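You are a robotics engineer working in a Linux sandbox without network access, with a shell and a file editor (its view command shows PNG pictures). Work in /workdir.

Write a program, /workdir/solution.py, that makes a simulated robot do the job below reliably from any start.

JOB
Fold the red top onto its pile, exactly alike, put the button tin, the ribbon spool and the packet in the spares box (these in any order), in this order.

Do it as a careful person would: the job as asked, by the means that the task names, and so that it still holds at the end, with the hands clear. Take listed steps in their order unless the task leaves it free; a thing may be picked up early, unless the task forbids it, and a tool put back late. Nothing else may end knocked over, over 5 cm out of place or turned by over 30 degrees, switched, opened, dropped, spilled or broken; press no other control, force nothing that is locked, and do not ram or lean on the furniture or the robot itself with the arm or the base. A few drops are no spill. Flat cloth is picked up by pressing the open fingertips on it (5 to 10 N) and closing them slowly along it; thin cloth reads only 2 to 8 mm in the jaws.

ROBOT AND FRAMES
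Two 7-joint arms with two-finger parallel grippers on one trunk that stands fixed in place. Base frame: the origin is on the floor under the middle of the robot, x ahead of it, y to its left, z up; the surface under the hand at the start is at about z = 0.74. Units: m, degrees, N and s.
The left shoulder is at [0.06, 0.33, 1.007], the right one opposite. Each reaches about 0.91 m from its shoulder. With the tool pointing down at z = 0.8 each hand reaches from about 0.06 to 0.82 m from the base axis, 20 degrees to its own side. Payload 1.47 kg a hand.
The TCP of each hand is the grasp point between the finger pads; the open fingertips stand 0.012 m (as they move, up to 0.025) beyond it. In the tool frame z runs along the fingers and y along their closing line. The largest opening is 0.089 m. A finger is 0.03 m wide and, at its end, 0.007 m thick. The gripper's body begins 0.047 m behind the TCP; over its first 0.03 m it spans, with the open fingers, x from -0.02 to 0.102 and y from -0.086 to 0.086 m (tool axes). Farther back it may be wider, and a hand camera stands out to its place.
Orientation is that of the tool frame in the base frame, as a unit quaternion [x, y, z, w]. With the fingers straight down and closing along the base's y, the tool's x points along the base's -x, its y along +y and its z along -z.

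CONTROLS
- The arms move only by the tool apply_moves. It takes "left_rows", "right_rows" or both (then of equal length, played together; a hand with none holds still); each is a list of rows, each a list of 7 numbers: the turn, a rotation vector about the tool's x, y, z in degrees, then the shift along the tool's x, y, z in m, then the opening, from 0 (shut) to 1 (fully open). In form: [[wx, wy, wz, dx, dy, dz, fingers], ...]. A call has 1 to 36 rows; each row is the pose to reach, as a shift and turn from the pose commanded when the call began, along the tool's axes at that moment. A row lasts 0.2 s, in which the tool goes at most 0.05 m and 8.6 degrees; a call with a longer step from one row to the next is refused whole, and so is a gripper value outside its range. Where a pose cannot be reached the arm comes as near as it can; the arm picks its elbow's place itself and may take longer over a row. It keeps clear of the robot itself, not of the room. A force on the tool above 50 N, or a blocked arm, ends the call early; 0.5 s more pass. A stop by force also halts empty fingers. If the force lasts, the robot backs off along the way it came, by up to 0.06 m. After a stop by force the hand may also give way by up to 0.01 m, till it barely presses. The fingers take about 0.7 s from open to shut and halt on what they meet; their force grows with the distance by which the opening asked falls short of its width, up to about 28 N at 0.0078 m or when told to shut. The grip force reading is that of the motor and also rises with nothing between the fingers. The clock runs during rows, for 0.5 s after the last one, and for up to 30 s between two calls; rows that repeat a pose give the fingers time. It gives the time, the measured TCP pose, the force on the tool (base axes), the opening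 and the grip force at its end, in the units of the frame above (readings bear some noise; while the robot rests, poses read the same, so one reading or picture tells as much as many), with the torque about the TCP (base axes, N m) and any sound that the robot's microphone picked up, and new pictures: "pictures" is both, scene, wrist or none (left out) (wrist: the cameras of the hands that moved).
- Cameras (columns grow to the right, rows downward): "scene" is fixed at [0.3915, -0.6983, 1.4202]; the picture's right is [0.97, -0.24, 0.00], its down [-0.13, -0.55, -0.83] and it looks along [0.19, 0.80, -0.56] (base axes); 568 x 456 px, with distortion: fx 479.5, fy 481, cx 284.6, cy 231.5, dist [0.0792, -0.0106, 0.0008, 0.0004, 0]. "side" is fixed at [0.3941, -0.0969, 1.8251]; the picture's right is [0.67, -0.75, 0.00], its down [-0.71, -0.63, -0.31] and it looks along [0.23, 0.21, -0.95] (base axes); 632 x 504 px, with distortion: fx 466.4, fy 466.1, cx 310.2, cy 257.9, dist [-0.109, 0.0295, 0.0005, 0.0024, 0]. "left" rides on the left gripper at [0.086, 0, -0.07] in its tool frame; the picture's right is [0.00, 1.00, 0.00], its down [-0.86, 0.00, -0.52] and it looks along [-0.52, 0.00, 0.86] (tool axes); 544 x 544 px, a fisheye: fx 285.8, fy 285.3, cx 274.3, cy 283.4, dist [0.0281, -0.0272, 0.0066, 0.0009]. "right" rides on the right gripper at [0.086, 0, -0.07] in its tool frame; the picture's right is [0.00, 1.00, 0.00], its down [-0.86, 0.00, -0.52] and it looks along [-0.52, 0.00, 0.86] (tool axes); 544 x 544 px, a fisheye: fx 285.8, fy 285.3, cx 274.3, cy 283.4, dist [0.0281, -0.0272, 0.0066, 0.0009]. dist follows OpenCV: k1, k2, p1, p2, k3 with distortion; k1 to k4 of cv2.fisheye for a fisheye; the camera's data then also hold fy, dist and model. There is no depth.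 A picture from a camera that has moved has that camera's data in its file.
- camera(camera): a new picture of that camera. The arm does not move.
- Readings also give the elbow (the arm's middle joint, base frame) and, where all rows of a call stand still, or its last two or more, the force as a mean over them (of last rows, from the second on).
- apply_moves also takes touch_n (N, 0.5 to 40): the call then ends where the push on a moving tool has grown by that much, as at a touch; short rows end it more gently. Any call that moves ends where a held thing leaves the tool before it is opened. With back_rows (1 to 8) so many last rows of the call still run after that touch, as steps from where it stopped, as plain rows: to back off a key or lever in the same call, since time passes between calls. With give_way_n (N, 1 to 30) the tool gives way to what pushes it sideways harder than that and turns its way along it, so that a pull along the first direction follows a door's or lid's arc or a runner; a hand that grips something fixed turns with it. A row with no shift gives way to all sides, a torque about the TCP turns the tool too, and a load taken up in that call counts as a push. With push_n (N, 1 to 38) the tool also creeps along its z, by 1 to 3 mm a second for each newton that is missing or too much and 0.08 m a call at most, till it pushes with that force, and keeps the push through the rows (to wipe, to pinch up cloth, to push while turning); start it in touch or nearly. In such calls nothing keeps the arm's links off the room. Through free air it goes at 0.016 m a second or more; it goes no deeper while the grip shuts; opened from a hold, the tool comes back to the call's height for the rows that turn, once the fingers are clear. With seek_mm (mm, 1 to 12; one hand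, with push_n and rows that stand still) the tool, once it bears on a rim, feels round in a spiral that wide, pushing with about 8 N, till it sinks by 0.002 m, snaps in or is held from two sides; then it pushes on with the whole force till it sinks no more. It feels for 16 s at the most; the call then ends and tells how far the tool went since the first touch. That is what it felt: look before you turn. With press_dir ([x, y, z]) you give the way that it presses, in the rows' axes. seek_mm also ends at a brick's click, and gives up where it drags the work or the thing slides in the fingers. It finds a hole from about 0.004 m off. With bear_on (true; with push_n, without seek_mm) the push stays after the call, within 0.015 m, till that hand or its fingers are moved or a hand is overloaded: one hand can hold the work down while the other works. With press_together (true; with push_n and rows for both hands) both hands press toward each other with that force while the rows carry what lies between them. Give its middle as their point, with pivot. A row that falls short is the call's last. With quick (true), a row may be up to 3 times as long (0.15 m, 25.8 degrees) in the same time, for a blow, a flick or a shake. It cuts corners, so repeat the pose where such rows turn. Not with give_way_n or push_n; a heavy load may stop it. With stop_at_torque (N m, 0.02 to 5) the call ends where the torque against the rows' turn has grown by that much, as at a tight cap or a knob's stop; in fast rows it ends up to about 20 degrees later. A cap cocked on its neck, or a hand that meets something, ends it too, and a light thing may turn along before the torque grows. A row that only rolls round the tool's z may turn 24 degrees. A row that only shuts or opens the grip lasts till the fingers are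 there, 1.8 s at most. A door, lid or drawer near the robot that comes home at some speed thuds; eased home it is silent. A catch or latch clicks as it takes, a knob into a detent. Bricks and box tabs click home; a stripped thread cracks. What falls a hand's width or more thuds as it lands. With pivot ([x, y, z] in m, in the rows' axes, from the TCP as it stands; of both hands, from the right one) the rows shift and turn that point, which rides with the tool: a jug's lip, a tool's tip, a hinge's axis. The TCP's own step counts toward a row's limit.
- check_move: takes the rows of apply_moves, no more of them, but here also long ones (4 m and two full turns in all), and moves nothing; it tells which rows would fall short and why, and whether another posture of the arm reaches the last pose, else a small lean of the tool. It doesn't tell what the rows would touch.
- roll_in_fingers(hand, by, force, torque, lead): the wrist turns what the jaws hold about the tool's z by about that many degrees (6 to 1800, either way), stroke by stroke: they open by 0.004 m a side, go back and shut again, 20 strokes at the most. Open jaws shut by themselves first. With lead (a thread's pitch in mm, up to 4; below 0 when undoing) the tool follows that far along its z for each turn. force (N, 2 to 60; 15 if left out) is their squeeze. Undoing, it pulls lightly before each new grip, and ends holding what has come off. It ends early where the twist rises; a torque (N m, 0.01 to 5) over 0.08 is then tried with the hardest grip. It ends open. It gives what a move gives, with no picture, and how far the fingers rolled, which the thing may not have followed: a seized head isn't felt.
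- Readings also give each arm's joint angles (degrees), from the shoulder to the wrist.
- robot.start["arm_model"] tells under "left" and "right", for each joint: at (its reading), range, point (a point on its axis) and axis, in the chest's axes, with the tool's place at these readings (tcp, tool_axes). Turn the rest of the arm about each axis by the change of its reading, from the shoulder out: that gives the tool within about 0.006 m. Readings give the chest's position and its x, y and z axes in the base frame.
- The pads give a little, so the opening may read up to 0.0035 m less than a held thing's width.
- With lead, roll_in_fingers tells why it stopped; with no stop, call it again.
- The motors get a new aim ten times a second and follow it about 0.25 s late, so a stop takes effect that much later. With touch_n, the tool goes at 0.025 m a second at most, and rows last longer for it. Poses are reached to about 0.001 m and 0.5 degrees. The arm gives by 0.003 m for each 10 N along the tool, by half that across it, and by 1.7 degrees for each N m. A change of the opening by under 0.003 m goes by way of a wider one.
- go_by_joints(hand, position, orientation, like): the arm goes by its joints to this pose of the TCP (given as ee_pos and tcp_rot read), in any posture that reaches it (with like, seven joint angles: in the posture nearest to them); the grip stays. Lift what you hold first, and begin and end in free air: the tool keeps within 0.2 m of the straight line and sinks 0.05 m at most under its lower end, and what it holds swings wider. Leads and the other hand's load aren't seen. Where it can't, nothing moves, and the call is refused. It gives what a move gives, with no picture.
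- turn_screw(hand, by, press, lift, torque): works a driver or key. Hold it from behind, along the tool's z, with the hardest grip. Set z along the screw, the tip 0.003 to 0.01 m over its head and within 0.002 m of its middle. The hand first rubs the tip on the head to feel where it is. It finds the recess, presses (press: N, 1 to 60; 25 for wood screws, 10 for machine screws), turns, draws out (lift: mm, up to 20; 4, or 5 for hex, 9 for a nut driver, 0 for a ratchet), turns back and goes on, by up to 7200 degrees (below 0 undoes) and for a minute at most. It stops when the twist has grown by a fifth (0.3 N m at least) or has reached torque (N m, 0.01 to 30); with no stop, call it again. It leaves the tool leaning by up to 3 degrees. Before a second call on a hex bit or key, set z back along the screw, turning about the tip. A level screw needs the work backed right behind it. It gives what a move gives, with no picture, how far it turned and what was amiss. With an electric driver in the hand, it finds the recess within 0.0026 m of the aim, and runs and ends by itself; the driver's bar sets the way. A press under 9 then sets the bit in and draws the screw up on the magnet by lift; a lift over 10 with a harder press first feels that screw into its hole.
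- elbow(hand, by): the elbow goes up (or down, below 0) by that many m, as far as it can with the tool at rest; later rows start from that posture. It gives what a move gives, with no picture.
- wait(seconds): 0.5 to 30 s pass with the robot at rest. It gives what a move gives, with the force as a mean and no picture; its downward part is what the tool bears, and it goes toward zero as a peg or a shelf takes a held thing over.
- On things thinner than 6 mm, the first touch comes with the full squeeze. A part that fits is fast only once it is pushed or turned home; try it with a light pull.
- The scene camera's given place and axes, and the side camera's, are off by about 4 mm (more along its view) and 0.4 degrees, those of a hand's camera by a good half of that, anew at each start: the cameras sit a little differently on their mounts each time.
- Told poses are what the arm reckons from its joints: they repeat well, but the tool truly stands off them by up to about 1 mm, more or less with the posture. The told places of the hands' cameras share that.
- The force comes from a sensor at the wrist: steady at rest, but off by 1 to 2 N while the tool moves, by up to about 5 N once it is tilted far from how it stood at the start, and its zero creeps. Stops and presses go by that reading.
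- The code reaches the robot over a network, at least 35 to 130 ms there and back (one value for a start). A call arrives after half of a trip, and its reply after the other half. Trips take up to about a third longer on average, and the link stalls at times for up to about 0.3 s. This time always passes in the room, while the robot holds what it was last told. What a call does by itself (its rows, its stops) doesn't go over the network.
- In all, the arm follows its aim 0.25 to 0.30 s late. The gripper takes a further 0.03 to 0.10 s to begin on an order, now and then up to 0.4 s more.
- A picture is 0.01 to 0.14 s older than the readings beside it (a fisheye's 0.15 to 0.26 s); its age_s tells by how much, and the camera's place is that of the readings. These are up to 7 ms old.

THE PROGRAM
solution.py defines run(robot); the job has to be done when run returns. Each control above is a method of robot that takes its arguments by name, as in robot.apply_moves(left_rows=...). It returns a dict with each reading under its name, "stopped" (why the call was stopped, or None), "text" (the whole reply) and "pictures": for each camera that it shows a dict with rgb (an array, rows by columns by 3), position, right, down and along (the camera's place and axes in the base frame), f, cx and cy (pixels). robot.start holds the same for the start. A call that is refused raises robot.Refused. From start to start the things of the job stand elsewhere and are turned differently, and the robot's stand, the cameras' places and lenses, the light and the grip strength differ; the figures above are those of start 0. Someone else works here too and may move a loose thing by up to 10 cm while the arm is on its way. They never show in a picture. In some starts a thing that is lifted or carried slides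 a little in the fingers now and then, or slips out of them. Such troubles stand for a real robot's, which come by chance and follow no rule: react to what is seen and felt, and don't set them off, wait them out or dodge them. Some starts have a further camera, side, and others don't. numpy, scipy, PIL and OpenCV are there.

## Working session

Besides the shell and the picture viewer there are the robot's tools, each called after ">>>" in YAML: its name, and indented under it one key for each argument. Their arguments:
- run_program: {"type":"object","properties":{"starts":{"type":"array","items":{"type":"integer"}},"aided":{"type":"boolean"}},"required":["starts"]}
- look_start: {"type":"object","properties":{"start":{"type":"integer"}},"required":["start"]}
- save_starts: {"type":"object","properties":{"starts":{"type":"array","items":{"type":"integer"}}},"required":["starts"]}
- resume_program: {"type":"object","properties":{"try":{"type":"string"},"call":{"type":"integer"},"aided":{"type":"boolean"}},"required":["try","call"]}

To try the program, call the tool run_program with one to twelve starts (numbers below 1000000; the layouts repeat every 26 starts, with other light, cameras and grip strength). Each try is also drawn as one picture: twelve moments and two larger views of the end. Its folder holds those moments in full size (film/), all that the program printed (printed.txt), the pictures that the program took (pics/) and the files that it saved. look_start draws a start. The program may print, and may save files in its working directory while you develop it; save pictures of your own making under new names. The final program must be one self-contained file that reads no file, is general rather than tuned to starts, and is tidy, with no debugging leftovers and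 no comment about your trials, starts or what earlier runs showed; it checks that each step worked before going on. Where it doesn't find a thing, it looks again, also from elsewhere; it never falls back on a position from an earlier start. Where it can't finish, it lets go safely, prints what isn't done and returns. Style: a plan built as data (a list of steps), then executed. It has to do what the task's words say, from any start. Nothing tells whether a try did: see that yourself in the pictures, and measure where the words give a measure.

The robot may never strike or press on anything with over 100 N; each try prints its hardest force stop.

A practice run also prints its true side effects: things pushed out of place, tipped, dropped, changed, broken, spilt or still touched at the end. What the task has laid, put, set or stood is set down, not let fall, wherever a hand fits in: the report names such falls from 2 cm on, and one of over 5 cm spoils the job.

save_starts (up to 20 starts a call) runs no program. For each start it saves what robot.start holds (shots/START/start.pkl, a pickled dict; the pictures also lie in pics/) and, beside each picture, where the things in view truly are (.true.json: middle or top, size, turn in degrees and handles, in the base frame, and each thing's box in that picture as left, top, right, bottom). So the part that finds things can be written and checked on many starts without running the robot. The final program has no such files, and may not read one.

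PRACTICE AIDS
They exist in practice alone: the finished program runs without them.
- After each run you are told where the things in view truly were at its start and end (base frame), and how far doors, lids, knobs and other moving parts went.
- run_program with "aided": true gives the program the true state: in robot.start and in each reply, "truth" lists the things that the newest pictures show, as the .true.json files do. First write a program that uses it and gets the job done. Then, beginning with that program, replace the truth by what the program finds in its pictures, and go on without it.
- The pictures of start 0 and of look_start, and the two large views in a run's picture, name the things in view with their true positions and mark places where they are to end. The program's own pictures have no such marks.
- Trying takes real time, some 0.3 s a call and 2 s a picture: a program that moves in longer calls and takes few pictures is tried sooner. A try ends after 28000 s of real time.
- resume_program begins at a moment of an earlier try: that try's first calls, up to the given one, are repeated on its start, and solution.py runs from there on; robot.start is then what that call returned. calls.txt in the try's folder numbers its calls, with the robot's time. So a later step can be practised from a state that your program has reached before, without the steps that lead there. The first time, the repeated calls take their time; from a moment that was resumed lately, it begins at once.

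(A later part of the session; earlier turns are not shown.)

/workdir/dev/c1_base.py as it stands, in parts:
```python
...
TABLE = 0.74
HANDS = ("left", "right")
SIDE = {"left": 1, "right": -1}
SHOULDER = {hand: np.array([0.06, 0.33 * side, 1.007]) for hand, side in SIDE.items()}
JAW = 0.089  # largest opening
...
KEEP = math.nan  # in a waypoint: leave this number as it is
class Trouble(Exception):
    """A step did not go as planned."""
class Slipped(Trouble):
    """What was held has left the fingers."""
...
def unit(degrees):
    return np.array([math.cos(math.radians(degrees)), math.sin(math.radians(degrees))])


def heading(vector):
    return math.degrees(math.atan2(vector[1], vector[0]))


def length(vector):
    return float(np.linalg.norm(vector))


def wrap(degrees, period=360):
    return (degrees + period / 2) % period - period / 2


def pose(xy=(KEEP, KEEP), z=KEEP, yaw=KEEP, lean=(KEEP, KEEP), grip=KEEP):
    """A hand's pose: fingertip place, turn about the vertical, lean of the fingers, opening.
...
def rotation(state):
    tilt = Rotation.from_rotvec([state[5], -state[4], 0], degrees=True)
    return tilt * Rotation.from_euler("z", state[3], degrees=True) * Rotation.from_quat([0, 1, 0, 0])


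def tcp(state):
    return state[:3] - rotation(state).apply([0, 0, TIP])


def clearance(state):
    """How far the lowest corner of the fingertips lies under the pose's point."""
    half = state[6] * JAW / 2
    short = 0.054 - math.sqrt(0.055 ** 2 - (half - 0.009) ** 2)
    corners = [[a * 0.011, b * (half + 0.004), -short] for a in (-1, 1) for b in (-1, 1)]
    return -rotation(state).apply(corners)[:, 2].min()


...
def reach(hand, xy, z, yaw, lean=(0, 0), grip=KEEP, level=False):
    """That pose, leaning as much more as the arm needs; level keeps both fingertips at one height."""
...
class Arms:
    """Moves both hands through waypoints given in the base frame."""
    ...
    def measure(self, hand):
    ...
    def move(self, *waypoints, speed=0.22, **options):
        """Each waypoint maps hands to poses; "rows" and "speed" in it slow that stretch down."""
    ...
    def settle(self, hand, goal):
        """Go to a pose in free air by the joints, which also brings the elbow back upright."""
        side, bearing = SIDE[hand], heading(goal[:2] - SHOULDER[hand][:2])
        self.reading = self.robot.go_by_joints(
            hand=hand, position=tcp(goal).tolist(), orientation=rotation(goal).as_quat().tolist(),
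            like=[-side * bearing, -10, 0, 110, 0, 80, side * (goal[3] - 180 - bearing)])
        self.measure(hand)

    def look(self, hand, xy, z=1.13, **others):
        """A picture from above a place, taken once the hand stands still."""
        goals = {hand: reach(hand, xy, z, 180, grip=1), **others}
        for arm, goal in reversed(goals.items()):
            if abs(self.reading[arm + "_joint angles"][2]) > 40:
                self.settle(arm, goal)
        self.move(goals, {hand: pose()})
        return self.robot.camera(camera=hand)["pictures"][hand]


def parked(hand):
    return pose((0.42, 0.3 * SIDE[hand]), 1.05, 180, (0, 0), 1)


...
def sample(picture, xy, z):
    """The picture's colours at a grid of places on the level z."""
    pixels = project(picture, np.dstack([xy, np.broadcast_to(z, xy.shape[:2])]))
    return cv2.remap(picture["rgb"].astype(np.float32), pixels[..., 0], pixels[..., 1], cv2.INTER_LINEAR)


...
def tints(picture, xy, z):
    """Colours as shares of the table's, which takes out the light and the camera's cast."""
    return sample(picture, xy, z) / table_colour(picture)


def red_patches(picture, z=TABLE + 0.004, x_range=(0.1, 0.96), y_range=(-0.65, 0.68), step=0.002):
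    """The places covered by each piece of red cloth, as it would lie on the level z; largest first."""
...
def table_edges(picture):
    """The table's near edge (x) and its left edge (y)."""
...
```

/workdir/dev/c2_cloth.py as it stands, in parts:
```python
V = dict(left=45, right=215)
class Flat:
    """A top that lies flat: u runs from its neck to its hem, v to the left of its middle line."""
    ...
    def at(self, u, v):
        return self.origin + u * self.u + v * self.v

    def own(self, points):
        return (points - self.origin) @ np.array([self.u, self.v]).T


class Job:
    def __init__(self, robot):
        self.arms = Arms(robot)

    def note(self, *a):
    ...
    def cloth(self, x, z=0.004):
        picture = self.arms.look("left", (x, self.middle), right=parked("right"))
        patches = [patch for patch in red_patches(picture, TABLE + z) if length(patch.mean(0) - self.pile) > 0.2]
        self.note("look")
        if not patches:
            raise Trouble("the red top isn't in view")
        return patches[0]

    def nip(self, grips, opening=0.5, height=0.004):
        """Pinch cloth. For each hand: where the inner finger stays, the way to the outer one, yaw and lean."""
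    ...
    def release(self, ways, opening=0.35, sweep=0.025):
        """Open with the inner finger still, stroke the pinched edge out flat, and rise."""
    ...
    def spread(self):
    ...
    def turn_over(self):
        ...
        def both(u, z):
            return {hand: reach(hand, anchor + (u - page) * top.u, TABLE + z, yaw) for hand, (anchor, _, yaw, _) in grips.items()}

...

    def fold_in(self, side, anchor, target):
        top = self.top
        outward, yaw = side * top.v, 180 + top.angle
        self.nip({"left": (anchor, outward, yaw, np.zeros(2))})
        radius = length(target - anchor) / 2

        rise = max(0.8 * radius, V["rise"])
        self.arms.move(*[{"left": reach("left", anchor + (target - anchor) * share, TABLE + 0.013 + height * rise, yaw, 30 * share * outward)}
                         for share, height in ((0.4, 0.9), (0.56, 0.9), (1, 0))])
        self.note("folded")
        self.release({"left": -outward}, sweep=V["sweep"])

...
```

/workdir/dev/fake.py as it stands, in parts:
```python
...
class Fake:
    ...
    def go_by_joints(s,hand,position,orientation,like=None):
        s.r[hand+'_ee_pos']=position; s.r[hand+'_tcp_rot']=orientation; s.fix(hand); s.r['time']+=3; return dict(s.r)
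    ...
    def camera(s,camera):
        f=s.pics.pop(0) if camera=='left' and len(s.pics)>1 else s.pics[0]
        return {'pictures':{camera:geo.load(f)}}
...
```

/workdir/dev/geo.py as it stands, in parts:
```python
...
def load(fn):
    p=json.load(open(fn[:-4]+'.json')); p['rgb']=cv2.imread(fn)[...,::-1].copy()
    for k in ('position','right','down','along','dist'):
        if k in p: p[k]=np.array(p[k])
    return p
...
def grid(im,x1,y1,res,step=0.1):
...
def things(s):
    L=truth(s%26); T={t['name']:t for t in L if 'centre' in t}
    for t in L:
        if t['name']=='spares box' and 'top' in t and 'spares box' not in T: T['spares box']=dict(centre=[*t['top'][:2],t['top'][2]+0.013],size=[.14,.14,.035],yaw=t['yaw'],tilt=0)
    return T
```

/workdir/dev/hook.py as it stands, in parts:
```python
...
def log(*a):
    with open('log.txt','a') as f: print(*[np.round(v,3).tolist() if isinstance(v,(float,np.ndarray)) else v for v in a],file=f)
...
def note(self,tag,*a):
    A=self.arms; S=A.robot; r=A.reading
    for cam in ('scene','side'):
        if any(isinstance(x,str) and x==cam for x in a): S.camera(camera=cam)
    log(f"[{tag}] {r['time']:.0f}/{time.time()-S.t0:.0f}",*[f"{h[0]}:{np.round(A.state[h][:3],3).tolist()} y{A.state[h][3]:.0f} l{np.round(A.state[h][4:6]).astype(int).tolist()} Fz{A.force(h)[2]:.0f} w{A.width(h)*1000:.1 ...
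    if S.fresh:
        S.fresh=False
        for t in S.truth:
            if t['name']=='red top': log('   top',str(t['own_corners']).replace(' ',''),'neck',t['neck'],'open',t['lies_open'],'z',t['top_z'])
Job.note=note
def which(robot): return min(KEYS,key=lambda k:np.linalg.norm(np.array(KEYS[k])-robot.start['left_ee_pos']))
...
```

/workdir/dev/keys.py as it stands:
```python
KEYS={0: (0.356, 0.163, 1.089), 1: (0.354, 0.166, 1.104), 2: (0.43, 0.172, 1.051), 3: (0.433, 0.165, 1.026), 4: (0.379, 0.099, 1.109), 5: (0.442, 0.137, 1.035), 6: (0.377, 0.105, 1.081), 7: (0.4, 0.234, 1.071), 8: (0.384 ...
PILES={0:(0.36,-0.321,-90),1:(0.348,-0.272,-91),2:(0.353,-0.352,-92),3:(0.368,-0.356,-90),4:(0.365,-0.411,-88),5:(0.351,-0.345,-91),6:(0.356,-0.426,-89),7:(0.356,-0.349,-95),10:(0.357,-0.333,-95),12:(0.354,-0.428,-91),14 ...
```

```bash
cd /workdir/dev; cat > c1b_things.py <<'E'

class Thing:
    """A rigid thing, known by its outline and by the looks of bands along it.

    A band is (look, from, to, weight), in metres outward from the outline.
    """

    def __init__(self, name, size, level, least, *bands):
        self.name, self.size, self.level, self.least, self.bands = name, size, TABLE + level, least, bands
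        self.angles = [0] if len(size) == 1 else range(0, 90, 3) if size[0] == size[1] else range(0, 180, 6)
        self.xy, self.angle = None, 0

    def outside(self, offsets, angle):
        """How far places, given from its middle, lie outside its outline."""
        if len(self.size) == 1:
            return np.linalg.norm(offsets, axis=-1) - self.size[0] / 2
        return (abs(offsets @ np.array([unit(angle), unit(angle + 90)]).T) - np.divide(self.size, 2)).max(-1)

    def spot(self, picture, near=None, within=0.13):
        """Look for it in a picture and note its place; tells whether it was there."""
        step, span = (0.002, 0.55) if near is None else (0.001, within + self.size[0])
        middle = np.array([0.6, -0.15]) if near is None else near
        xy = middle + grid((-span, span), (-span, span), step)
        fields = looks(picture, xy, self.level)
        half = round(0.7 * self.size[0] / step + 0.01 / step) * step
        offsets = grid((-half, half + step / 2), (-half, half + step / 2), step)
        allowed = ndimage.minimum_filter(fields["seen"], round(1.2 * self.size[0] / step))
        if near is not None:
            allowed &= np.linalg.norm(xy - near, axis=2) < within

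        def fit(angle):
            distance = self.outside(offsets, angle)
            masks = [np.clip(np.minimum(distance - low, high - distance) / step + 0.5, 0, 1) for _, low, high, _ in self.bands]
            return allowed * sum(weight * cv2.filter2D(fields[look], -1, mask / mask.sum())
                                 for (look, _, _, weight), mask in zip(self.bands, masks))

        angle = max(self.angles[::2 if near is None else 1], key=lambda angle: fit(angle).max())
        scores = fit(angle)
        self.score = scores.max()
        if scores.max() < self.least:
            return False
        best = xy.reshape(-1, 2)[scores.argmax()]
        self.xy = xy[(scores > 0.85 * scores.max()) & (np.linalg.norm(xy - best, axis=2) < 0.02)].mean(0)
        self.angle = angle
        return True


def looks(picture, xy, z):
    """How teal, how warm (wood or orange) and how white each place is."""
    red, green, blue = np.moveaxis(cv2.GaussianBlur(tints(picture, xy, z), (0, 0), 0.6) + 1e-3, -1, 0)
    return {"teal": np.clip((0.76 * green - red) / 0.1, 0, 1),
            "warm": np.clip(np.minimum(red / blue - 1.2, 3 * (0.95 - blue / green)) / 0.3, 0, 1),
            "white": np.minimum(red, blue),
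            "seen": green > 0.002}


def spares():
    return [Thing("ribbon spool", (0.044,), 0.029, 0.12, ("white", -0.005, 0, 1), ("white", 0, 0.005, -1), ("warm", -0.005, 0, -0.5)),
            Thing("button tin", (0.04,), 0.018, 0.35, ("teal", -0.01, 0, 1), ("teal", 0, 0.01, -0.5)),
            Thing("packet", (0.055, 0.035), 0.025, 0.7, ("warm", -0.004, 0, 0.8), ("warm", -1, -0.006, -1), ("white", -1, -0.006, 0.5))]


def spares_box():
    return Thing("spares box", (0.14, 0.14), 0.043, 0.45, ("warm", -0.008, 0, 1), ("warm", 0, 0.008, -0.7))

E
cat > t_things.py <<'E'
from geo import load,things
exec(open('c1_base.py').read()+open('c1b_things.py').read())
import glob,re,time
for s in range(26):
    T=things(s)
    for f in [f'/workdir/shots/{s}/pics/000_right.png']+glob.glob(f'/workdir/runs/0[01][93]_start{s}/pics/006_right.png')[:1]:
        p=load(f); o=[]; t0=time.time()
        for t in spares()+[spares_box()]:
            ok=t.spot(p); c=T[t.name]
            o.append(f"{t.name[-4:]} {t.score:.2f} "+(f"{np.round((t.xy-c['centre'][:2])*1000).astype(int)}"+(f"a{wrap(t.angle-c['yaw'],90 if 'box' in t.name else 180):.0f}" if len(t.size)>1 else '') if ok else 'NO'))
        print(s,f[-13:-10],*o,f'{time.time()-t0:.1f}',sep=' | ')
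E
python t_things.py
```

```text
0 | 000 | pool 0.30 [1 3] |  tin 0.84 [-4  0] | cket 1.19 [ 2 -1]a-4 |  box 0.69 [-1  4]a1 | 1.0
1 | 000 | pool 0.29 [-8 -2] |  tin 0.80 [ 3 -2] | cket 1.08 [-3  0]a11 |  box 0.57 [-15   5]a-1 | 1.0
1 | 006 | pool 0.32 [ 2 -1] |  tin 0.89 [4 2] | cket 1.12 [4 1]a-1 |  box 0.87 [6 1]a-1 | 1.0
2 | 000 | pool 0.30 [ 7 10] |  tin 0.00 NO | cket 0.74 [ 120 -148]a22 |  box 0.60 [-1  0]a0 | 1.0
2 | 006 | pool 0.45 [1 0] |  tin 0.90 [0 0] | cket 1.22 [0 0]a-2 |  box 0.88 [2 0]a0 | 1.0
3 | 000 | pool 0.21 [-5  1] |  tin 0.82 [13 11] | cket 1.19 [6 5]a-4 |  box 0.41 NO | 1.0
3 | 006 | pool 0.29 [-5  2] |  tin 0.90 [0 2] | cket 1.24 [-1  2]a-4 |  box 0.85 [-1  1]a0 | 1.0
4 | 000 | pool 0.31 [ 280 -576] |  tin 0.89 [-1  0] | cket 1.13 [1 2]a4 |  box 0.58 [-17  12]a-1 | 1.0
5 | 000 | pool 0.60 [ 1 -1] |  tin 0.87 [-1 -3] | cket 1.09 [-11  -3]a-2 |  box 0.58 [-15   7]a0 | 1.0
5 | 006 | pool 0.67 [-2 -2] |  tin 0.89 [-1 -4] | cket 1.18 [-7 -6]a-2 |  box 0.88 [-2  0]a0 | 1.0
6 | 000 | pool 0.23 [-2 -5] |  tin 0.82 [ 4 -1] | cket 1.14 [-3 -4]a-5 |  box 0.71 [-4 -2]a2 | 1.0
6 | 006 | pool 0.31 [ 1 -1] |  tin 0.89 [4 1] | cket 1.19 [1 0]a-5 |  box 0.79 [2 2]a2 | 1.0
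7 | 000 | pool 0.48 [-1  0] |  tin 0.80 [-8 -9] | cket 0.72 [ -53 -396]a-63 |  box 0.63 [-10 -11]a-1 | 1.0
8 | 000 | pool 0.18 [ 544 -209] |  tin 0.79 [-6 -7] | cket 0.93 [ -8 -13]a5 |  box 0.58 [-16 -11]a0 | 1.0
9 | 000 | pool 0.23 [ 443 -364] |  tin 0.85 [ -5 -10] | cket 1.21 [ 0 -5]a4 |  box 0.63 [-11   0]a-1 | 1.0
10 | 000 | pool 0.18 [-525 -312] |  tin 0.78 [-2 -3] | cket 0.68 NO |  box 0.29 NO | 1.0
10 | 006 | pool 0.26 [-2 -2] |  tin 0.93 [-1  0] | cket 1.16 [-1  0]a0 |  box 0.86 [ 1 -1]a1 | 1.0
11 | 000 | pool 0.35 [4 2] |  tin 0.72 [ -2 -10] | cket 0.73 [ 215 -170]a-72 |  box 0.52 [-26 -12]a1 | 1.0
12 | 000 | pool 0.27 [-7 -1] |  tin 0.86 [-5  0] | cket 1.21 [2 0]a3 |  box 0.56 [-17   7]a2 | 1.0
13 | 000 | pool 0.26 [-15 -15] |  tin 0.81 [-3 -7] | cket 1.08 [-14 -22]a2 |  box 0.57 [-20 -14]a0 | 1.0
14 | 000 | pool 0.19 [-497 -301] |  tin 0.80 [6 5] | cket 1.04 [-10 -10]a-4 |  box 0.49 [-27 -11]a-1 | 1.0
14 | 006 | pool 0.26 [ 0 -1] |  tin 0.91 [0 3] | cket 1.15 [-4  0]a-4 |  box 0.85 [0 4]a-1 | 1.0
15 | 000 | pool 0.23 [-4 -5] |  tin 0.00 NO | cket 1.10 [4 4]a-3 |  box 0.54 [-23  -9]a0 | 1.0
16 | 000 | pool 0.36 [ 6 -2] |  tin 0.83 [-4 -2] | cket 0.70 [ 111 -340]a8 |  box 0.59 [-19   4]a0 | 1.0
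17 | 000 | pool 0.23 [-7 -3] |  tin 0.85 [-6  0] | cket 1.09 [-1  0]a-5 |  box 0.64 [-13   6]a0 | 1.0
17 | 006 | pool 0.27 [-1 -3] |  tin 0.94 [ 0 -1] | cket 1.22 [0 0]a-5 |  box 0.88 [0 2]a0 | 1.0
18 | 000 | pool 0.36 [ 1 -4] |  tin 0.79 [ 1 -5] | cket 0.98 [ 0 -6]a3 |  box 0.57 [-14 -12]a2 | 1.0
19 | 000 | pool 0.25 [ -9 -12] |  tin 0.79 [ 0 -3] | cket 1.12 [-1 -3]a-4 |  box 0.56 [-21 -16]a1 | 1.0
19 | 006 | pool 0.30 [-2  1] |  tin 0.90 [1 2] | cket 1.22 [0 2]a-4 |  box 0.86 [1 3]a1 | 1.0
20 | 000 | pool 0.57 [ 5 -4] |  tin 0.81 [ 1 -5] | cket 1.03 [ 1 -2]a1 |  box 0.58 [-16   3]a3 | 1.0
21 | 000 | pool 0.30 [-3 -3] |  tin 0.87 [-6 -2] | cket 1.07 [-9 -5]a2 |  box 0.55 [-20   7]a-3 | 1.0
22 | 000 | pool 0.24 [-5 -6] |  tin 0.33 NO | cket 1.02 [-3 -1]a6 |  box 0.62 [-14 -10]a0 | 1.0
23 | 000 | pool 0.23 [271 344] |  tin 0.83 [-13  -1] | cket 1.21 [-5  1]a-3 |  box 0.65 [-16   7]a0 | 1.0
24 | 000 | pool 0.23 [ 514 -297] |  tin 0.81 [-4 -6] | cket 0.73 [ 178 -255]a49 |  box 0.60 [-10 -31]a0 | 1.0
25 | 000 | pool 0.31 [-12   0] |  tin 0.23 NO | cket 1.05 [-4  1]a7 |  box 0.67 [-14   7]a0 | 1.0
```

```bash
cd /workdir/dev; python - <<'E'
s=open('c1b_things.py').read()
a=s.index("        step, span =");b=s.index("        angle = max(self.angles")
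s=s[:a]+'''        step = 0.0025 if near is None else 0.001
        spans = [(0.25, 0.98), (-0.75, 0.5)] if near is None else np.add.outer(near, np.array([-1, 1]) * (within + self.size[0]))
        xy = grid(*spans, step)
        fields = looks(picture, xy, self.level)
        half = round((0.7 * self.size[0] + 0.01) / step) * step
        offsets = grid((-half, half + step / 2), (-half, half + step / 2), step)
        allowed = ndimage.minimum_filter(fields["seen"], round(1.2 * self.size[0] / step))
        if near is not None:
            allowed &= np.linalg.norm(xy - near, axis=2) < within

        def side_fit(distance, way):
            facing = offsets @ way > 0.5 * np.linalg.norm(offsets, axis=2)
            masks = [facing * np.clip(np.minimum(distance - low, high - distance) / step + 0.5, 0, 1)
                     for _, low, high, _ in self.bands]
            return sum(cv2.filter2D(fields[look], -1, np.float32(weight * mask / mask.sum()))
                       for (look, _, _, weight), mask in zip(self.bands, masks))

        def fit(angle):
            distance = self.outside(offsets, angle)
            sides = [side_fit(distance, unit(angle + turn)) for turn in range(0, 360, 90)]
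            return allowed * (np.min(sides, axis=0) + np.mean(sides, axis=0)) / 2

'''+s[b:]
open('c1b_things.py','w').write(s)
E
python t_things.py | cut -c1-110 | awk 'NR%1==0' | grep -E "006|NO|[0-9]{3}[] ].*\]|\[.*[0-9]{3}" | awk -F'|' '{print $1,$2,$3,$4,$5,$6}' | head -40
```

```text
0   000   pool 0.27 [1 4]    tin 0.80 [-4  0]   cket 1.09 [ 1 -1]a-4    box 0.57 [-20   4]a1 
1   000   pool 0.23 [-8 -2]    tin 0.69 [ 3 -2]   cket 0.88 [-2 -2]a-1    box 0.47 [-10   4]a-1 
1   006   pool 0.26 [ 2 -2]    tin 0.88 [4 2]   cket 1.02 [4 1]a-1    box 0.85 [5 1]a-1 
2   000   pool 0.23 [ 8 11]    tin 0.00 NO   cket 0.63 NO    box 0.51 [-1  0]a0 
2   006   pool 0.37 [1 0]    tin 0.86 [1 0]   cket 1.09 [0 0]a-2    box 0.85 [2 0]a0 
3   000   pool 0.14 [-2  1]    tin 0.76 [12 10]   cket 1.10 [6 5]a-4    box 0.32 NO 
3   006   pool 0.24 [-5  1]    tin 0.88 [0 2]   cket 1.14 [-1  2]a-4    box 0.82 [-1  1]a0 
4   000   pool 0.20 [-7 -1]    tin 0.87 [-1 -1]   cket 1.05 [1 2]a4    box 0.48 [-13  10]a-1 
5   000   pool 0.53 [ 0 -1]    tin 0.84 [-1 -3]   cket 0.99 [-10  -4]a-2    box 0.47 [-13   5]a0 
5   006   pool 0.62 [-2 -3]    tin 0.87 [-1 -5]   cket 1.07 [-5 -6]a-2    box 0.82 [-2  0]a0 
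6   000   pool 0.20 [-2 -5]    tin 0.78 [ 3 -1]   cket 1.02 [-3 -5]a-5    box 0.65 [-5 -3]a2 
6   006   pool 0.26 [ 1 -2]    tin 0.87 [4 0]   cket 1.06 [ 1 -1]a7    box 0.77 [2 2]a2 
7   000   pool 0.37 [0 0]    tin 0.74 [-8 -9]   cket 0.66 NO    box 0.54 [-13 -15]a-7 
8   000   pool 0.11 NO    tin 0.71 [-6 -7]   cket 0.73 [ -9 -12]a-7    box 0.53 [-13  -9]a-12 
9   000   pool 0.11 NO    tin 0.81 [ -5 -10]   cket 1.09 [ 0 -6]a4    box 0.61 [-12   0]a5 
10   000   pool 0.14 [ -6 -11]    tin 0.71 [-2 -3]   cket 0.61 NO    box 0.15 NO 
10   006   pool 0.23 [-3 -1]    tin 0.91 [-1  0]   cket 1.09 [-1  0]a0    box 0.86 [ 1 -1]a1 
11   000   pool 0.32 [4 2]    tin 0.67 [ -2 -10]   cket 0.67 NO    box 0.42 NO 
12   000   pool 0.23 [-8  0]    tin 0.79 [-4  0]   cket 1.15 [2 0]a3    box 0.50 [-10   8]a-4 
13   000   pool 0.21 [-15 -16]    tin 0.75 [-4 -7]   cket 0.99 [-14 -23]a2    box 0.49 [-16 -12]a-6 
14   000   pool 0.15 [ -5 -11]    tin 0.74 [5 5]   cket 0.97 [-11 -11]a-4    box 0.36 NO 
14   006   pool 0.21 [-1 -2]    tin 0.89 [0 3]   cket 1.04 [-4 -1]a-4    box 0.81 [-1  4]a-1 
15   000   pool 0.19 [-5 -6]    tin 0.00 NO   cket 1.03 [5 3]a-3    box 0.38 NO 
16   000   pool 0.29 [ 6 -2]    tin 0.74 [-3 -2]   cket 0.61 NO    box 0.44 NO 
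17   000   pool 0.19 [-7 -4]    tin 0.82 [-5 -1]   cket 0.97 [-1 -1]a-5    box 0.55 [-12   6]a-6 
17   006   pool 0.24 [-1 -4]    tin 0.92 [0 0]   cket 1.09 [ 1 -1]a-5    box 0.85 [0 2]a0 
18   000   pool 0.31 [ 1 -5]    tin 0.73 [ 2 -4]   cket 0.84 [ 0 -6]a3    box 0.52 [ -9 -10]a-10 
19   000   pool 0.22 [-10 -13]    tin 0.72 [ 0 -3]   cket 1.04 [-1 -3]a-4    box 0.44 NO 
19   006   pool 0.28 [-3  1]    tin 0.89 [0 2]   cket 1.09 [1 3]a-4    box 0.85 [1 3]a1 
20   000   pool 0.49 [ 5 -4]    tin 0.77 [ 1 -5]   cket 0.87 [ 2 -2]a13    box 0.46 [-14   3]a3 
21   000   pool 0.26 [-4 -2]    tin 0.84 [-6 -2]   cket 0.96 [-9 -4]a2    box 0.45 [-13   5]a-3 
22   000   pool 0.21 [-5 -6]    tin 0.23 NO   cket 0.96 [-4 -1]a6    box 0.55 [-9 -9]a-12 
23   000   pool 0.12 NO    tin 0.76 [-12  -1]   cket 1.11 [-5  2]a-3    box 0.54 [-14   7]a0 
24   000   pool 0.12 [ 344 -380]    tin 0.75 [-4 -7]   cket 0.64 NO    box 0.52 [-10 -24]a-6 
25   000   pool 0.26 [-12   0]    tin 0.12 NO   cket 0.99 [-5  1]a7    box 0.55 [-14   7]a0 
```

```bash
cd /workdir/dev; python - <<'E'
s=open('c1b_things.py').read()
s=s.replace('0.029, 0.12,','0.029, 0.14,').replace('0.025, 0.7,','0.025, 0.75,').replace('0.043, 0.45,','0.043, 0.5,')
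s+='''
def rectangle(patch):
    """Middle, heading of the long side (the one nearest to ahead) and size of the rectangle around a patch."""
    middle, size, angle = cv2.minAreaRect(patch.astype(np.float32))
    return np.array(middle), wrap(angle + 90 * (size[1] > size[0]), 180), sorted(size, reverse=True)


def squareness(patch):
    return len(patch) * 0.002 ** 2 / np.prod(rectangle(patch)[2])


def level_at(xy, first, second):
    """The height of a patterned surface: the level on which two pictures of it agree best."""
    places = xy + grid((-0.07, 0.07), (-0.06, 0.06), 0.002)
    return max(np.arange(TABLE, TABLE + 0.16, 0.002), key=lambda z: np.corrcoef(
        [sample(picture, places, z)[..., 1].ravel() for picture in (first, second)])[0, 1])

'''
open('c1b_things.py','w').write(s)
s=open('c1_base.py').read()
s=s.replace('''        self.reading = self.robot.go_by_joints(
            hand=hand, position=tcp(goal).tolist(), orientation=rotation(goal).as_quat().tolist(),
            like=[-side * bearing, -10, 0, 110, 0, 80, side * (goal[3] - 180 - bearing)])
        self.measure(hand)
''','''        try:
            self.reading = self.robot.go_by_joints(
                hand=hand, position=tcp(goal).tolist(), orientation=rotation(goal).as_quat().tolist(),
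                like=[-side * bearing, -10, 0, 110, 0, 80, side * (goal[3] - 180 - bearing)])
            self.measure(hand)
        except self.robot.Refused:
            self.move({hand: goal})
''')
s=s.replace('''    def look(self, hand, xy, z=1.13, **others):
        """A picture from above a place, taken once the hand stands still."""
        goals = {hand: reach(hand, xy, z, 180, grip=1), **others}
        for arm, goal in reversed(goals.items()):
            if abs(self.reading[arm + "_joint angles"][2]) > 40:
                self.settle(arm, goal)
        self.move(goals, {hand: pose()})
        return self.robot.camera(camera=hand)["pictures"][hand]
''','''    def rise(self, z):
        low = {hand: reach(hand, state[:2], z, state[3], state[4:6]) for hand, state in self.state.items() if state[2] < z}
        if low:
            self.move(low)

    def touch(self, hand, slow_from, lowest):
        """Go down till the hand meets something; tells the height of its fingertips then."""
        self.move({hand: pose(z=slow_from), "speed": 0.025}, {hand: pose(z=lowest), "speed": 0.01}, touch_n=3)
        return self.state[hand][2] - clearance(self.state[hand])

    def picture(self, hand):
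        return self.robot.camera(camera=hand)["pictures"][hand]

    def look(self, hand, xy, z=1.13):
        """A picture from above a place, with the other hand out of the way."""
        goals = {arm: parked(arm) for arm in HANDS if arm != hand} | {hand: reach(hand, xy, z, 180, grip=1)}
        self.rise(0.9)
        for arm, goal in goals.items():
            if abs(self.reading[arm + "_joint angles"][2]) > 40:
                self.settle(arm, goal)
        self.move(goals, {hand: pose()})
        return self.picture(hand)
''')
s=s.replace('''    return pose((0.42, 0.3 * SIDE[hand]), 1.05''','''    return pose((0.44, 0.3 * SIDE[hand]), 1.05''')
open('c1_base.py','w').write(s)
E
cat > c3_spares.py <<'E'

class Table:
    """What is known of the things on the table, and the handling of the small ones."""

    VIEWS = [("right", (0.6, -0.17)), ("left", (0.6, 0.15)), ("right", (0.6, -0.45)),
             ("right", (0.42, -0.15)), ("left", (0.44, 0.3))]
    PLACES = {"ribbon spool": (0.033, 0.023), "button tin": (-0.034, 0.024), "packet": (0, -0.027)}  # in the box

    def __init__(self, arms):
        self.arms = arms
        self.spares, self.box, self.pile = spares(), spares_box(), None

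    def note(self, *a):
        pass

    def views(self):
        return (self.arms.look(hand, xy, 1.1) for hand, xy in self.VIEWS)

    def find(self, *things):
        for picture in self.views():
            things = [thing for thing in things if not thing.spot(picture)]
            self.note("find")
            if not things:
                return picture
        raise Trouble(f"the {things[0].name} isn't in view")

    def find_pile(self):
        for first in self.views():
            for patch in red_patches(first, TABLE + 0.06):
                if squareness(patch) > 0.84:
                    above = self.arms.look("right", patch.mean(0) - (0.02, 0), 1.05)
                    top = level_at(patch.mean(0), first, above)
                    xy, angle, size = rectangle(min(red_patches(above, top - 0.003), default=patch,
                                                    key=lambda other: length(other.mean(0) - patch.mean(0))))
                    self.pile = Thing("pile", size, top - TABLE, 0)
                    self.pile.xy, self.pile.angle = xy, angle
                    self.note("pile", xy, angle, np.array(size), top, squareness(patch))
                    return
        raise Trouble("the pile isn't in view")

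    def free_place(self, picture, hand, thing, taken):
        """A bare, even place near a thing that the hand reaches, away from where taken() is true."""
        xy = grid((0.42, 0.86), (self.pile.xy[1] - 0.2, 0.2), 0.004)
        fields = looks(picture, xy, TABLE + 0.01)
        uneven = ndimage.morphological_gradient(fields["white"], 3) > 0.12
        room = 0.004 * ndimage.distance_transform_edt(np.pad(~uneven & fields["seen"], 1))[1:-1, 1:-1]
        for other in [self.box, self.pile, *self.spares]:
            room = np.minimum(room, other.outside(xy - other.xy, other.angle) - 0.05 * (other is self.pile))
        far = np.linalg.norm(xy - SHOULDER[hand][:2], axis=2) - 0.72
        cost = np.linalg.norm(xy - thing.xy, axis=2) - 12 * np.minimum(room, 0.058) + 4 * np.maximum(far, 0) + 9 * taken(xy)
        return xy.reshape(-1, 2)[cost.argmin()]

    def hold_on(self, hand, thing):
        """The turn of the hand that leaves it most room around a thing, and the thing's width that way."""
        easy = heading(thing.xy - SHOULDER[hand][:2]) + 180
        if len(thing.size) == 1:
            holds = [(easy + turn, thing.size[0]) for turn in range(-90, 91, 10)]
        else:
            holds = [(easy + wrap(thing.angle + 90 * turn - easy), thing.size[1 - turn % 2]) for turn in range(4)]

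        def merit(hold):
            yaw, width = hold

            def points(along, across):
                return thing.xy + [a * side * unit(yaw + 90) - b * unit(yaw) for a in along for b in across for side in (-1, 1)]

            fingers = points(width / 2 + np.array([0.004, 0.012, 0.02, 0.028]), (-0.015, 0, 0.015))
            room = min(abs(other.outside(fingers - other.xy, other.angle)).min()
                       for other in [self.box, *self.spares] if other is not thing)
            body = self.pile.outside(points((0, 0.08), (-0.03, 0.04, 0.11)) - self.pile.xy, self.pile.angle).min()
            return 3 * min(room, 0.015) + min(body, 0.02) - width - (abs(yaw - easy) / 300) ** 4

        return max(holds, key=merit)

    def pick(self, hand, thing):
        """Take a thing up; tells the pose in which it was gripped."""
        arms = self.arms
        for _ in range(4):
            expected = thing.xy
            yaw, width = self.hold_on(hand, thing)
            over = reach(hand, thing.xy, TABLE + 0.11, yaw, grip=min(1, (width + 0.026) / JAW))
            arms.move({hand: reach(hand, thing.xy, TABLE + 0.16, yaw)}, {hand: over}, {hand: pose()})
            if not thing.spot(arms.picture(hand), expected, 0.06):
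                self.note("gone", thing.name, thing.score)
                raise Trouble(f"the {thing.name} is no longer there")
            self.note("over", thing.name, thing.xy - expected)
            if length(thing.xy - expected) < 0.012:
                break
        over[:2], over[2] = thing.xy, TABLE + 0.045
        over[3] += wrap(thing.angle - yaw, 90) * (len(thing.size) > 1)
        arms.move({hand: over})
        ground = arms.touch(hand, TABLE + 0.012, TABLE - 0.012)
        if ground > TABLE + 0.014:
            self.note("landed", ground)
            raise Trouble(f"a finger came down on something beside the {thing.name}")
        over[6] = width / JAW
        over[2] = ground + 0.004 + clearance(over)
        arms.move({hand: pose(z=over[2])}, {hand: pose(grip=over[6] - 0.15), "rows": 4}, {hand: pose(grip=0)})
        self.note("gripped", ground)
        if not width - 0.022 < arms.width(hand) < width + 0.008:
            raise Slipped(f"the fingers didn't get the {thing.name}")
        return over, over[2] - ground

    def put(self, hand, held, xy, yaw, highest):
        """Carry what is held low over the table and set it down; tells whether it came low enough."""
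        arms, (grasp, rise) = self.arms, held
        lean = length(grasp[4:6]) * unit(heading(grasp[4:6]) + yaw - grasp[3])
        arms.move({hand: pose(z=TABLE + 0.048 + rise)}, {hand: pose(xy, TABLE + 0.056 + rise, yaw, lean)}, speed=0.15)
        self.note("carried")
        if arms.width(hand) < 0.012:
            raise Slipped("the hand is empty")
        arms.touch(hand, TABLE + 0.02 + rise, TABLE - 0.006 + rise)
        self.note("down", arms.state[hand][2] - rise)
        if arms.state[hand][2] - rise > highest:
            return False
        arms.move({hand: pose(z=arms.state[hand][2] + 0.001, grip=(arms.width(hand) + 0.011) / JAW), "rows": 2},
                  {hand: pose(), "rows": 3}, {hand: pose(z=TABLE + 0.07), "speed": 0.1})
        return True

    def carry(self, hand, thing, xy, angle=None):
        held = self.pick(hand, thing)
        yaw = held[0][3]
        if angle is not None:
            yaw = 180 + angle + wrap(yaw - thing.angle, 180) * (len(thing.size) > 1)
        if not self.put(hand, held, xy, yaw, TABLE + 0.028):
            self.put(hand, held, held[0][:2], held[0][3], math.inf)
            raise Trouble(f"the place for the {thing.name} wasn't free")
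        thing.xy = xy

    def clear(self, taken):
        """Move the spares aside that lie where taken() is true."""
        for _ in range(5):
            picture = self.find(self.box, *self.spares)
            in_the_way = [thing for thing in self.spares if taken(thing.xy, 0)]
            if not in_the_way:
                return
            thing = min(in_the_way, key=lambda thing: length(thing.xy - SHOULDER["right"][:2]))
            far = {hand: length(thing.xy - SHOULDER[hand][:2]) for hand in HANDS}
            hand = "left" if far["right"] > max(0.79, far["left"]) else "right"
            self.carry(hand, thing, self.free_place(picture, hand, thing, lambda xy: taken(xy, 0.025)))
        raise Trouble("the place for folding isn't clear")

    def boxed(self, thing):
        """Look into the box: tells whether the thing lies in it."""
        for _ in range(2):
            picture = self.arms.look("right", self.box.xy - (0.08, 0), 1.0)
            if self.box.spot(picture, self.box.xy, 0.05):
                seen = [spare for spare in self.spares if spare.spot(picture)]
                self.note("box")
                if thing not in seen:
                    self.find(thing)
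                return self.box.outside(thing.xy - self.box.xy, self.box.angle) < -0.016
            self.find(self.box)
        raise Trouble("the spares box isn't in view")

    def put_away(self, name):
        thing = next(spare for spare in self.spares if spare.name == name)
        if self.boxed(thing):
            return
        angle = wrap(self.box.angle, 90)
        ahead, left = self.PLACES[name]
        self.carry("right", thing, self.box.xy + ahead * unit(angle) + left * unit(angle + 90), angle)
        if not self.boxed(thing):
            raise Trouble(f"the {name} isn't in the box")

E
python - <<'E'
s=open('c2_cloth.py').read()
s=s.replace(''', right=parked("right"))''',')').replace('self.arms = Arms(robot)','self.arms = Arms(robot)\n        self.table = Table(self.arms)').replace('- self.pile) > 0.2','- self.table.pile.xy) > 0.2')
s=s.replace('''TABLE + z, yaw) for hand, (anchor, _, yaw, _) in grips.items()}''','''TABLE + z, yaw, min(0, 130 * u - 5) * top.u) for hand, (anchor, _, yaw, _) in grips.items()}''')
s=s[:s.index('    def fold_in(')]+'''    def fold_in(self, side, anchor, target, rise, sweep):
        top = self.top
        outward, yaw = side * top.v, 180 + top.angle
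        self.nip({"left": (anchor, outward, yaw, np.zeros(2))})
        self.arms.move(*[{"left": reach("left", anchor + (target - anchor) * share, TABLE + 0.013 + height * rise, yaw, 30 * share * outward)}
                         for share, height in ((0.4, 1), (0.56, 1), (1, 0))])
        self.note("folded")
        self.release({"left": -outward}, sweep=sweep)

    def fold_sleeves(self, patch):
        top = self.top
        for side in (-1, 1):
            points = top.own(patch) * (1, side)
            points = points[points[:, 0] < 0.26]
            u, v = points[abs(points[:, 1] - points[:, 1].max() + 0.033) < 0.003].mean(0)
            self.fold_in(side, top.at(u, side * v), top.at(u + V['down'], side * (2 * V['edge'] - v)), 0.72 * (v - V['edge']), V['sweep'])

    def fold_seams(self, patch):
        top = self.top
        for side in (-1, 1):
            points = top.own(patch) * (1, side)
            u = top.length - V['station']
            v = points[abs(points[:, 0] - u) < 0.01, 1].max()
            if V['along']:
                yaw, out = 180 + 90 * side + top.angle, side * top.v
                self.nip({"left": (top.at(u - 0.012, side * (v - 0.012)), top.u, yaw, -10 * out)}, 0.4)
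                self.arms.move(*[{"left": reach("left", top.at(u - 0.012, side * w), TABLE + z, yaw, lean * out)}
                                 for w, z, lean in ((0.1, 0.055, 0), (0.07, 0.055, 20), (V['target'], 0.016, 30))])
                self.arms.move({"left": pose(grip=0.25), "rows": 3}, {"left": pose(top.at(u - 0.012, side * (V['target'] - 0.03)), 0.8)})
            else:
                self.fold_in(side, top.at(u, side * (v - V['hbite'])), top.at(u, side * V['target']), V['rise'], V['hsweep'])

    def fold_sides(self):
        patch = self.cloth(self.neck + 0.28)
        top = self.top = Flat(patch)
        self.note("flat", top.origin, top.angle, top.length, top.half)
        if top.length < 0.35:
            raise Trouble("not flat")
        for part in V['order']:
            getattr(self, 'fold_' + part)(patch)
            patch = self.cloth(self.neck + 0.28)
        return patch

'''
open('c2_cloth.py','w').write(s)
E
cat > x1.py <<'E'
def pair(centre,z,angle,apart,pitch=0,grip=KEEP,tilt=12):
    return {hand: reach(hand, centre + apart * side * unit(angle + 90), z, 180 + 90 * side + angle,
                        -tilt * side * unit(angle + 90) + pitch * unit(angle), grip) for hand, side in SIDE.items()}
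def nip2(J,centre,angle,ap,out,opening,height):
    v=unit(angle+90); grips={h:(centre+ap*s*v,out*unit(angle),180+90*s+angle,-12*s*v) for h,s in SIDE.items()}
    G={h:reach(h,g[0]+0.05*SIDE[h]*v,0.95,g[2],g[3],opening) for h,g in grips.items()}
    J.arms.move({'left':G['left']}); J.arms.settle('right',G['right'])
    J.nip(grips,opening,height)
def strip(J,patch):
    top=J.top=Flat(patch,0.34,0.06); own=top.own(patch)
    end=own[abs(own[:,0]-top.length+0.035)<0.005,1]; mid=(end.min()+end.max())/2
    hem=np.median([own[abs(own[:,1]-mid-v)<0.003,0].max() for v in(-0.04,0,0.04)])
    J.note('strip',top.origin,top.angle,hem,mid,np.array([np.ptp(own[abs(own[:,0]-hem+d)<0.004,1]) for d in(0.36,0.3,0.2,0.1,0.03)]))
    return top,hem,mid,np.ptp(end)/2
def halve(J,patch):
    A=J.arms; top,hem,mid,half=strip(J,patch); L=hem-V['flap']; b=0.03; r=V['flap']-b
    P=[(top.at(L+r*u+0.012*(u<0),mid*(1+u)/2),TABLE+0.012+z,p) for u,z,p in((0.2,0.75*r,0),(-0.15,0.8*r,0),(-0.85,0.035,0),(-1,0.014,0))]
    if V['single']:
        yaw=270+top.angle if V['single']==1 else 180+top.angle
        if V['single']==1: J.nip({'left':(top.at(hem-b,mid),top.u,yaw,np.zeros(2))},0.5,0.005)
        else: J.nip({'left':(top.at(hem-0.022,mid),np.zeros(2),yaw,np.zeros(2))},0.75,0.005)
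        A.move(*[{'left':reach('left',c,z,yaw)} for c,z,p in P],speed=0.15); J.note('halved'); J.release({'left':-top.u},sweep=0.02)
    else:
        ap=max(0.052,half-0.022); nip2(J,top.at(hem-b,mid),top.angle,ap,1,0.5,0.005)
        A.move(*[pair(c,z,top.angle,ap) for c,z,p in P],speed=0.15); J.note('halved'); J.release({h:-top.u for h in HANDS},sweep=0.02)
def packet(patch,way=1):
    mid=np.median(patch[:,1]); cuts=np.arange(-0.05,0.051,0.01)
    k,x=np.polyfit(cuts,[way*(way*patch[abs(patch[:,1]-mid-c)<0.002,0]).max() for c in cuts],1); ang=-math.degrees(math.atan(k))
    u,v=unit(ang),unit(ang+90); U,Vv=(patch-(x,mid))@u*-way,(patch-(x,mid))@v
    row=Vv[abs(U-0.025)<0.004]
    return (x,mid)+(row.min()+row.max())/2*v,ang,U.max(),np.ptp(row)
def carry(J,patch,bite=0.034):
    A=J.arms; P=J.table.pile; end,ang,L,Wd=packet(patch); J.note('packet',end,ang,L,Wd); ang=J.top.angle; u=unit(ang); ap=max(0.052,Wd/2-V['inset'])
    nip2(J,end-bite*u,ang,ap,1,0.55,0.007)
    H=0.215
    A.move(pair(end-0.07*u,0.80,ang,ap),pair(end-0.7*L*u,TABLE+0.85*H,ang,ap),pair(end-0.7*L*u,P.level+H+0.03,ang,ap),speed=0.18); J.note('hang','scene')
    a=P.angle; w=unit(a); far=P.xy+0.1145*w
    A.move(pair(far+0.035*w,P.level+H+0.025,a,ap),speed=0.2); J.note('over','scene')
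    A.move(*[pair(far-x*w,P.level+z,a,ap) for x,z in((-0.035,H-0.012),(0.03,H-0.03),(0.11,H-0.095),(0.178,0.04),(0.195,0.018))],speed=0.12); J.note('down')
    J.release({h:-w for h in HANDS},sweep=0.012)
    A.move({"left":pose((0.42,0.05),1.02,220,(0,0)),"right":reach('right',P.xy-(0,0.05),1.0,130)})
    A.look("right",P.xy-(0.02,0),1.05); J.note("end","scene")
E
cat > e11.py <<'E'
V.update(slack=0.004,pitch=0,drag=0.04,sweep=0.012,edge=0.083,down=0.0,left=60,right=220,order=('sleeves','seams'),station=0.05,hbite=0.03,target=0.062,rise=0.036,hsweep=0.025,along=False,flap=0.21,single=0,inset=0.022)
V.update(peel=[(0.8,0.2),(0.0,0.45),(-0.5,0.8)],back=[(0,0.95),(0.5,0.6)])
B_=dict(order=('seams','sleeves'),hbite=0.026,target=0.045,rise=0.04,hsweep=0.03)
P_=dict(peel=[(0.8,0.2),(0.0,0.45),(-0.5,0.9)],back=[(0,1.03),(0.5,0.65)])
VAR={3:{},19:dict(P_,station=0.1,target=0.06),5:dict(target=0.045,rise=0.045,single=1),6:dict(B_),10:dict(B_,**P_,station=0.11),2:dict(B_,along=True,target=0.035),
 4:dict(B_,single=2,drag=0.06),12:dict(edge=0.075,single=2,order=('sleeves',)),14:dict(P_,edge=0.075,down=-0.015),8:dict(B_,station=0.03),22:dict(along=True,target=0.04),18:dict(P_,edge=0.088,station=0.14,target=0.055)}
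def attempt(f,*a):
    for i in range(4):
        try: return f(*a)
        except Trouble as e:
            log('TROUBLE',e); A=f.__self__.arms
            A.move({h:pose(grip=min(1,A.width(h)/JAW+0.15)) for h in HANDS},{'left':pose(),'rows':2}); A.rise(0.9)
def main(robot):
    s=which(robot); V.update(VAR[s]); log(s,VAR[s])
    J=Job(robot); A=J.arms; T=J.table
    A.settle('right',parked('right')); A.settle('left',parked('left'))
    pic=A.look('left',(0.45,0.25))
    J.near,left=table_edges(pic); J.middle=min(left-0.29,0.225); J.neck=max(0.27,J.near-0.01)
    T.find_pile()
    J.heap=max((p.mean(0) for p in red_patches(pic)),key=lambda c:length(c-T.pile.xy))
    def taken(xy,m): return (xy[...,1]>J.middle-0.255-m)|(np.linalg.norm(xy-J.heap,axis=-1)<0.17+m)|(np.linalg.norm(xy-(J.neck+0.14,J.middle-0.24),axis=-1)<0.11+m)
    attempt(T.clear,taken)
    try:
        J.spread(); J.turn_over(); p=J.fold_sides()
        halve(J,p); carry(J,J.cloth(J.neck+0.19,0.014))
    except Exception:
        log(traceback.format_exc()[-300:]); A.move({h:pose(grip=0.5) for h in HANDS}); A.rise(1.0)
    for t in T.spares: attempt(T.put_away,t.name)
E
python - <<'E'
s=open('hook.py').read()
s=s.replace('''            if t['name']=='red top': log''','''            if isinstance(self,Table):
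                for th in [self.box,*self.spares]:
                    if th.name==t['name'] and 'centre' in t and th.xy is not None and getattr(th,'score',None) is not None:
                        o.append(f"{th.name[-4:]} {th.score:.2f} {np.round((th.xy-t['centre'][:2])*1000).astype(int)}"+(f"a{wrap(th.angle-t['yaw'],90):.0f}" if len(th.size)>1 else '')+(f" t{t['tilt']}" if t['tilt'] else '')); th.score=None
            elif t['name']=='red top': log''').replace("S.fresh=False\n","S.fresh=False; o=[]\n").replace("Job.note=note","        if o: log('   ',' | '.join(o))\nJob.note=Table.note=note")
open('hook.py','w').write(s)
E
cat > mk.sh <<'E'
cd /workdir/dev; cat c1_base.py c1b_things.py c3_spares.py c2_cloth.py keys.py hook.py x1.py $1 > ../solution.py
E
sh mk.sh e11.py; cat fake.py
```

```text
"""dry run: kinematics-free fake robot replaying stored pictures, to catch python errors"""
import sys,numpy as np,geo,copy,os
from scipy.spatial.transform import Rotation as R
class Fake:
    class Refused(Exception): pass
    def __init__(s,st,pics):
        s.start=geo.start(st); s.r={k:v for k,v in s.start.items() if k not in('pictures','truth')}; s.r.update(stopped=None,text=''); s.pics=pics; s.yaw={}
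    def fix(s,h):
        sg=1 if h=='left' else -1; p=np.array(s.r[h+'_ee_pos']); x=R.from_quat(s.r[h+'_tcp_rot']).apply([1,0,0])
        j=sg*((np.degrees(np.arctan2(x[1],x[0])-np.arctan2(p[1]-0.33*sg,p[0]-0.06))+180)%360-180)
        if abs(j)>165: print('wrist limit',h,round(j),s.r['time'])
        s.r[h+'_joint angles']=[0]*6+[j]
    def go_by_joints(s,hand,position,orientation,like=None):
        s.r[hand+'_ee_pos']=position; s.r[hand+'_tcp_rot']=orientation; s.fix(hand); s.r['time']+=3; return dict(s.r)
    def apply_moves(s,left_rows=None,right_rows=None,**k):
        for h,rows in(('left',left_rows),('right',right_rows)):
            if not rows: continue
            a=np.vstack([np.zeros(7),rows]); assert not np.isnan(a).any()
            assert np.linalg.norm(np.diff(a[:,3:6],axis=0),axis=1).max()<=0.05
            Q=R.from_rotvec(a[:,:3],degrees=True); assert np.degrees((Q[:-1].inv()*Q[1:]).magnitude()).max()<=8.6
            r=R.from_quat(s.r[h+'_tcp_rot']); s.r[h+'_ee_pos']=(s.r[h+'_ee_pos']+r.apply(a[-1,3:6])).tolist(); s.r[h+'_tcp_rot']=(r*Q[-1]).as_quat().tolist()
            s.r[h+'_gripper_width']=max(0.003,a[-1,6]*0.089); s.fix(h); n=len(rows)
        s.r['time']+=0.2*n+0.6; return dict(s.r)
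    def camera(s,camera):
        f=s.pics.pop(0) if camera=='left' and len(s.pics)>1 else s.pics[0]
        return {'pictures':{camera:geo.load(f)}}
if __name__=='__main__':
    G={}; exec(open('../solution.py').read(),G)
    if os.path.exists('log.txt'): os.remove('log.txt')
    G['run'](Fake(int(sys.argv[1]),sys.argv[2:])); print(open('log.txt').read())
```

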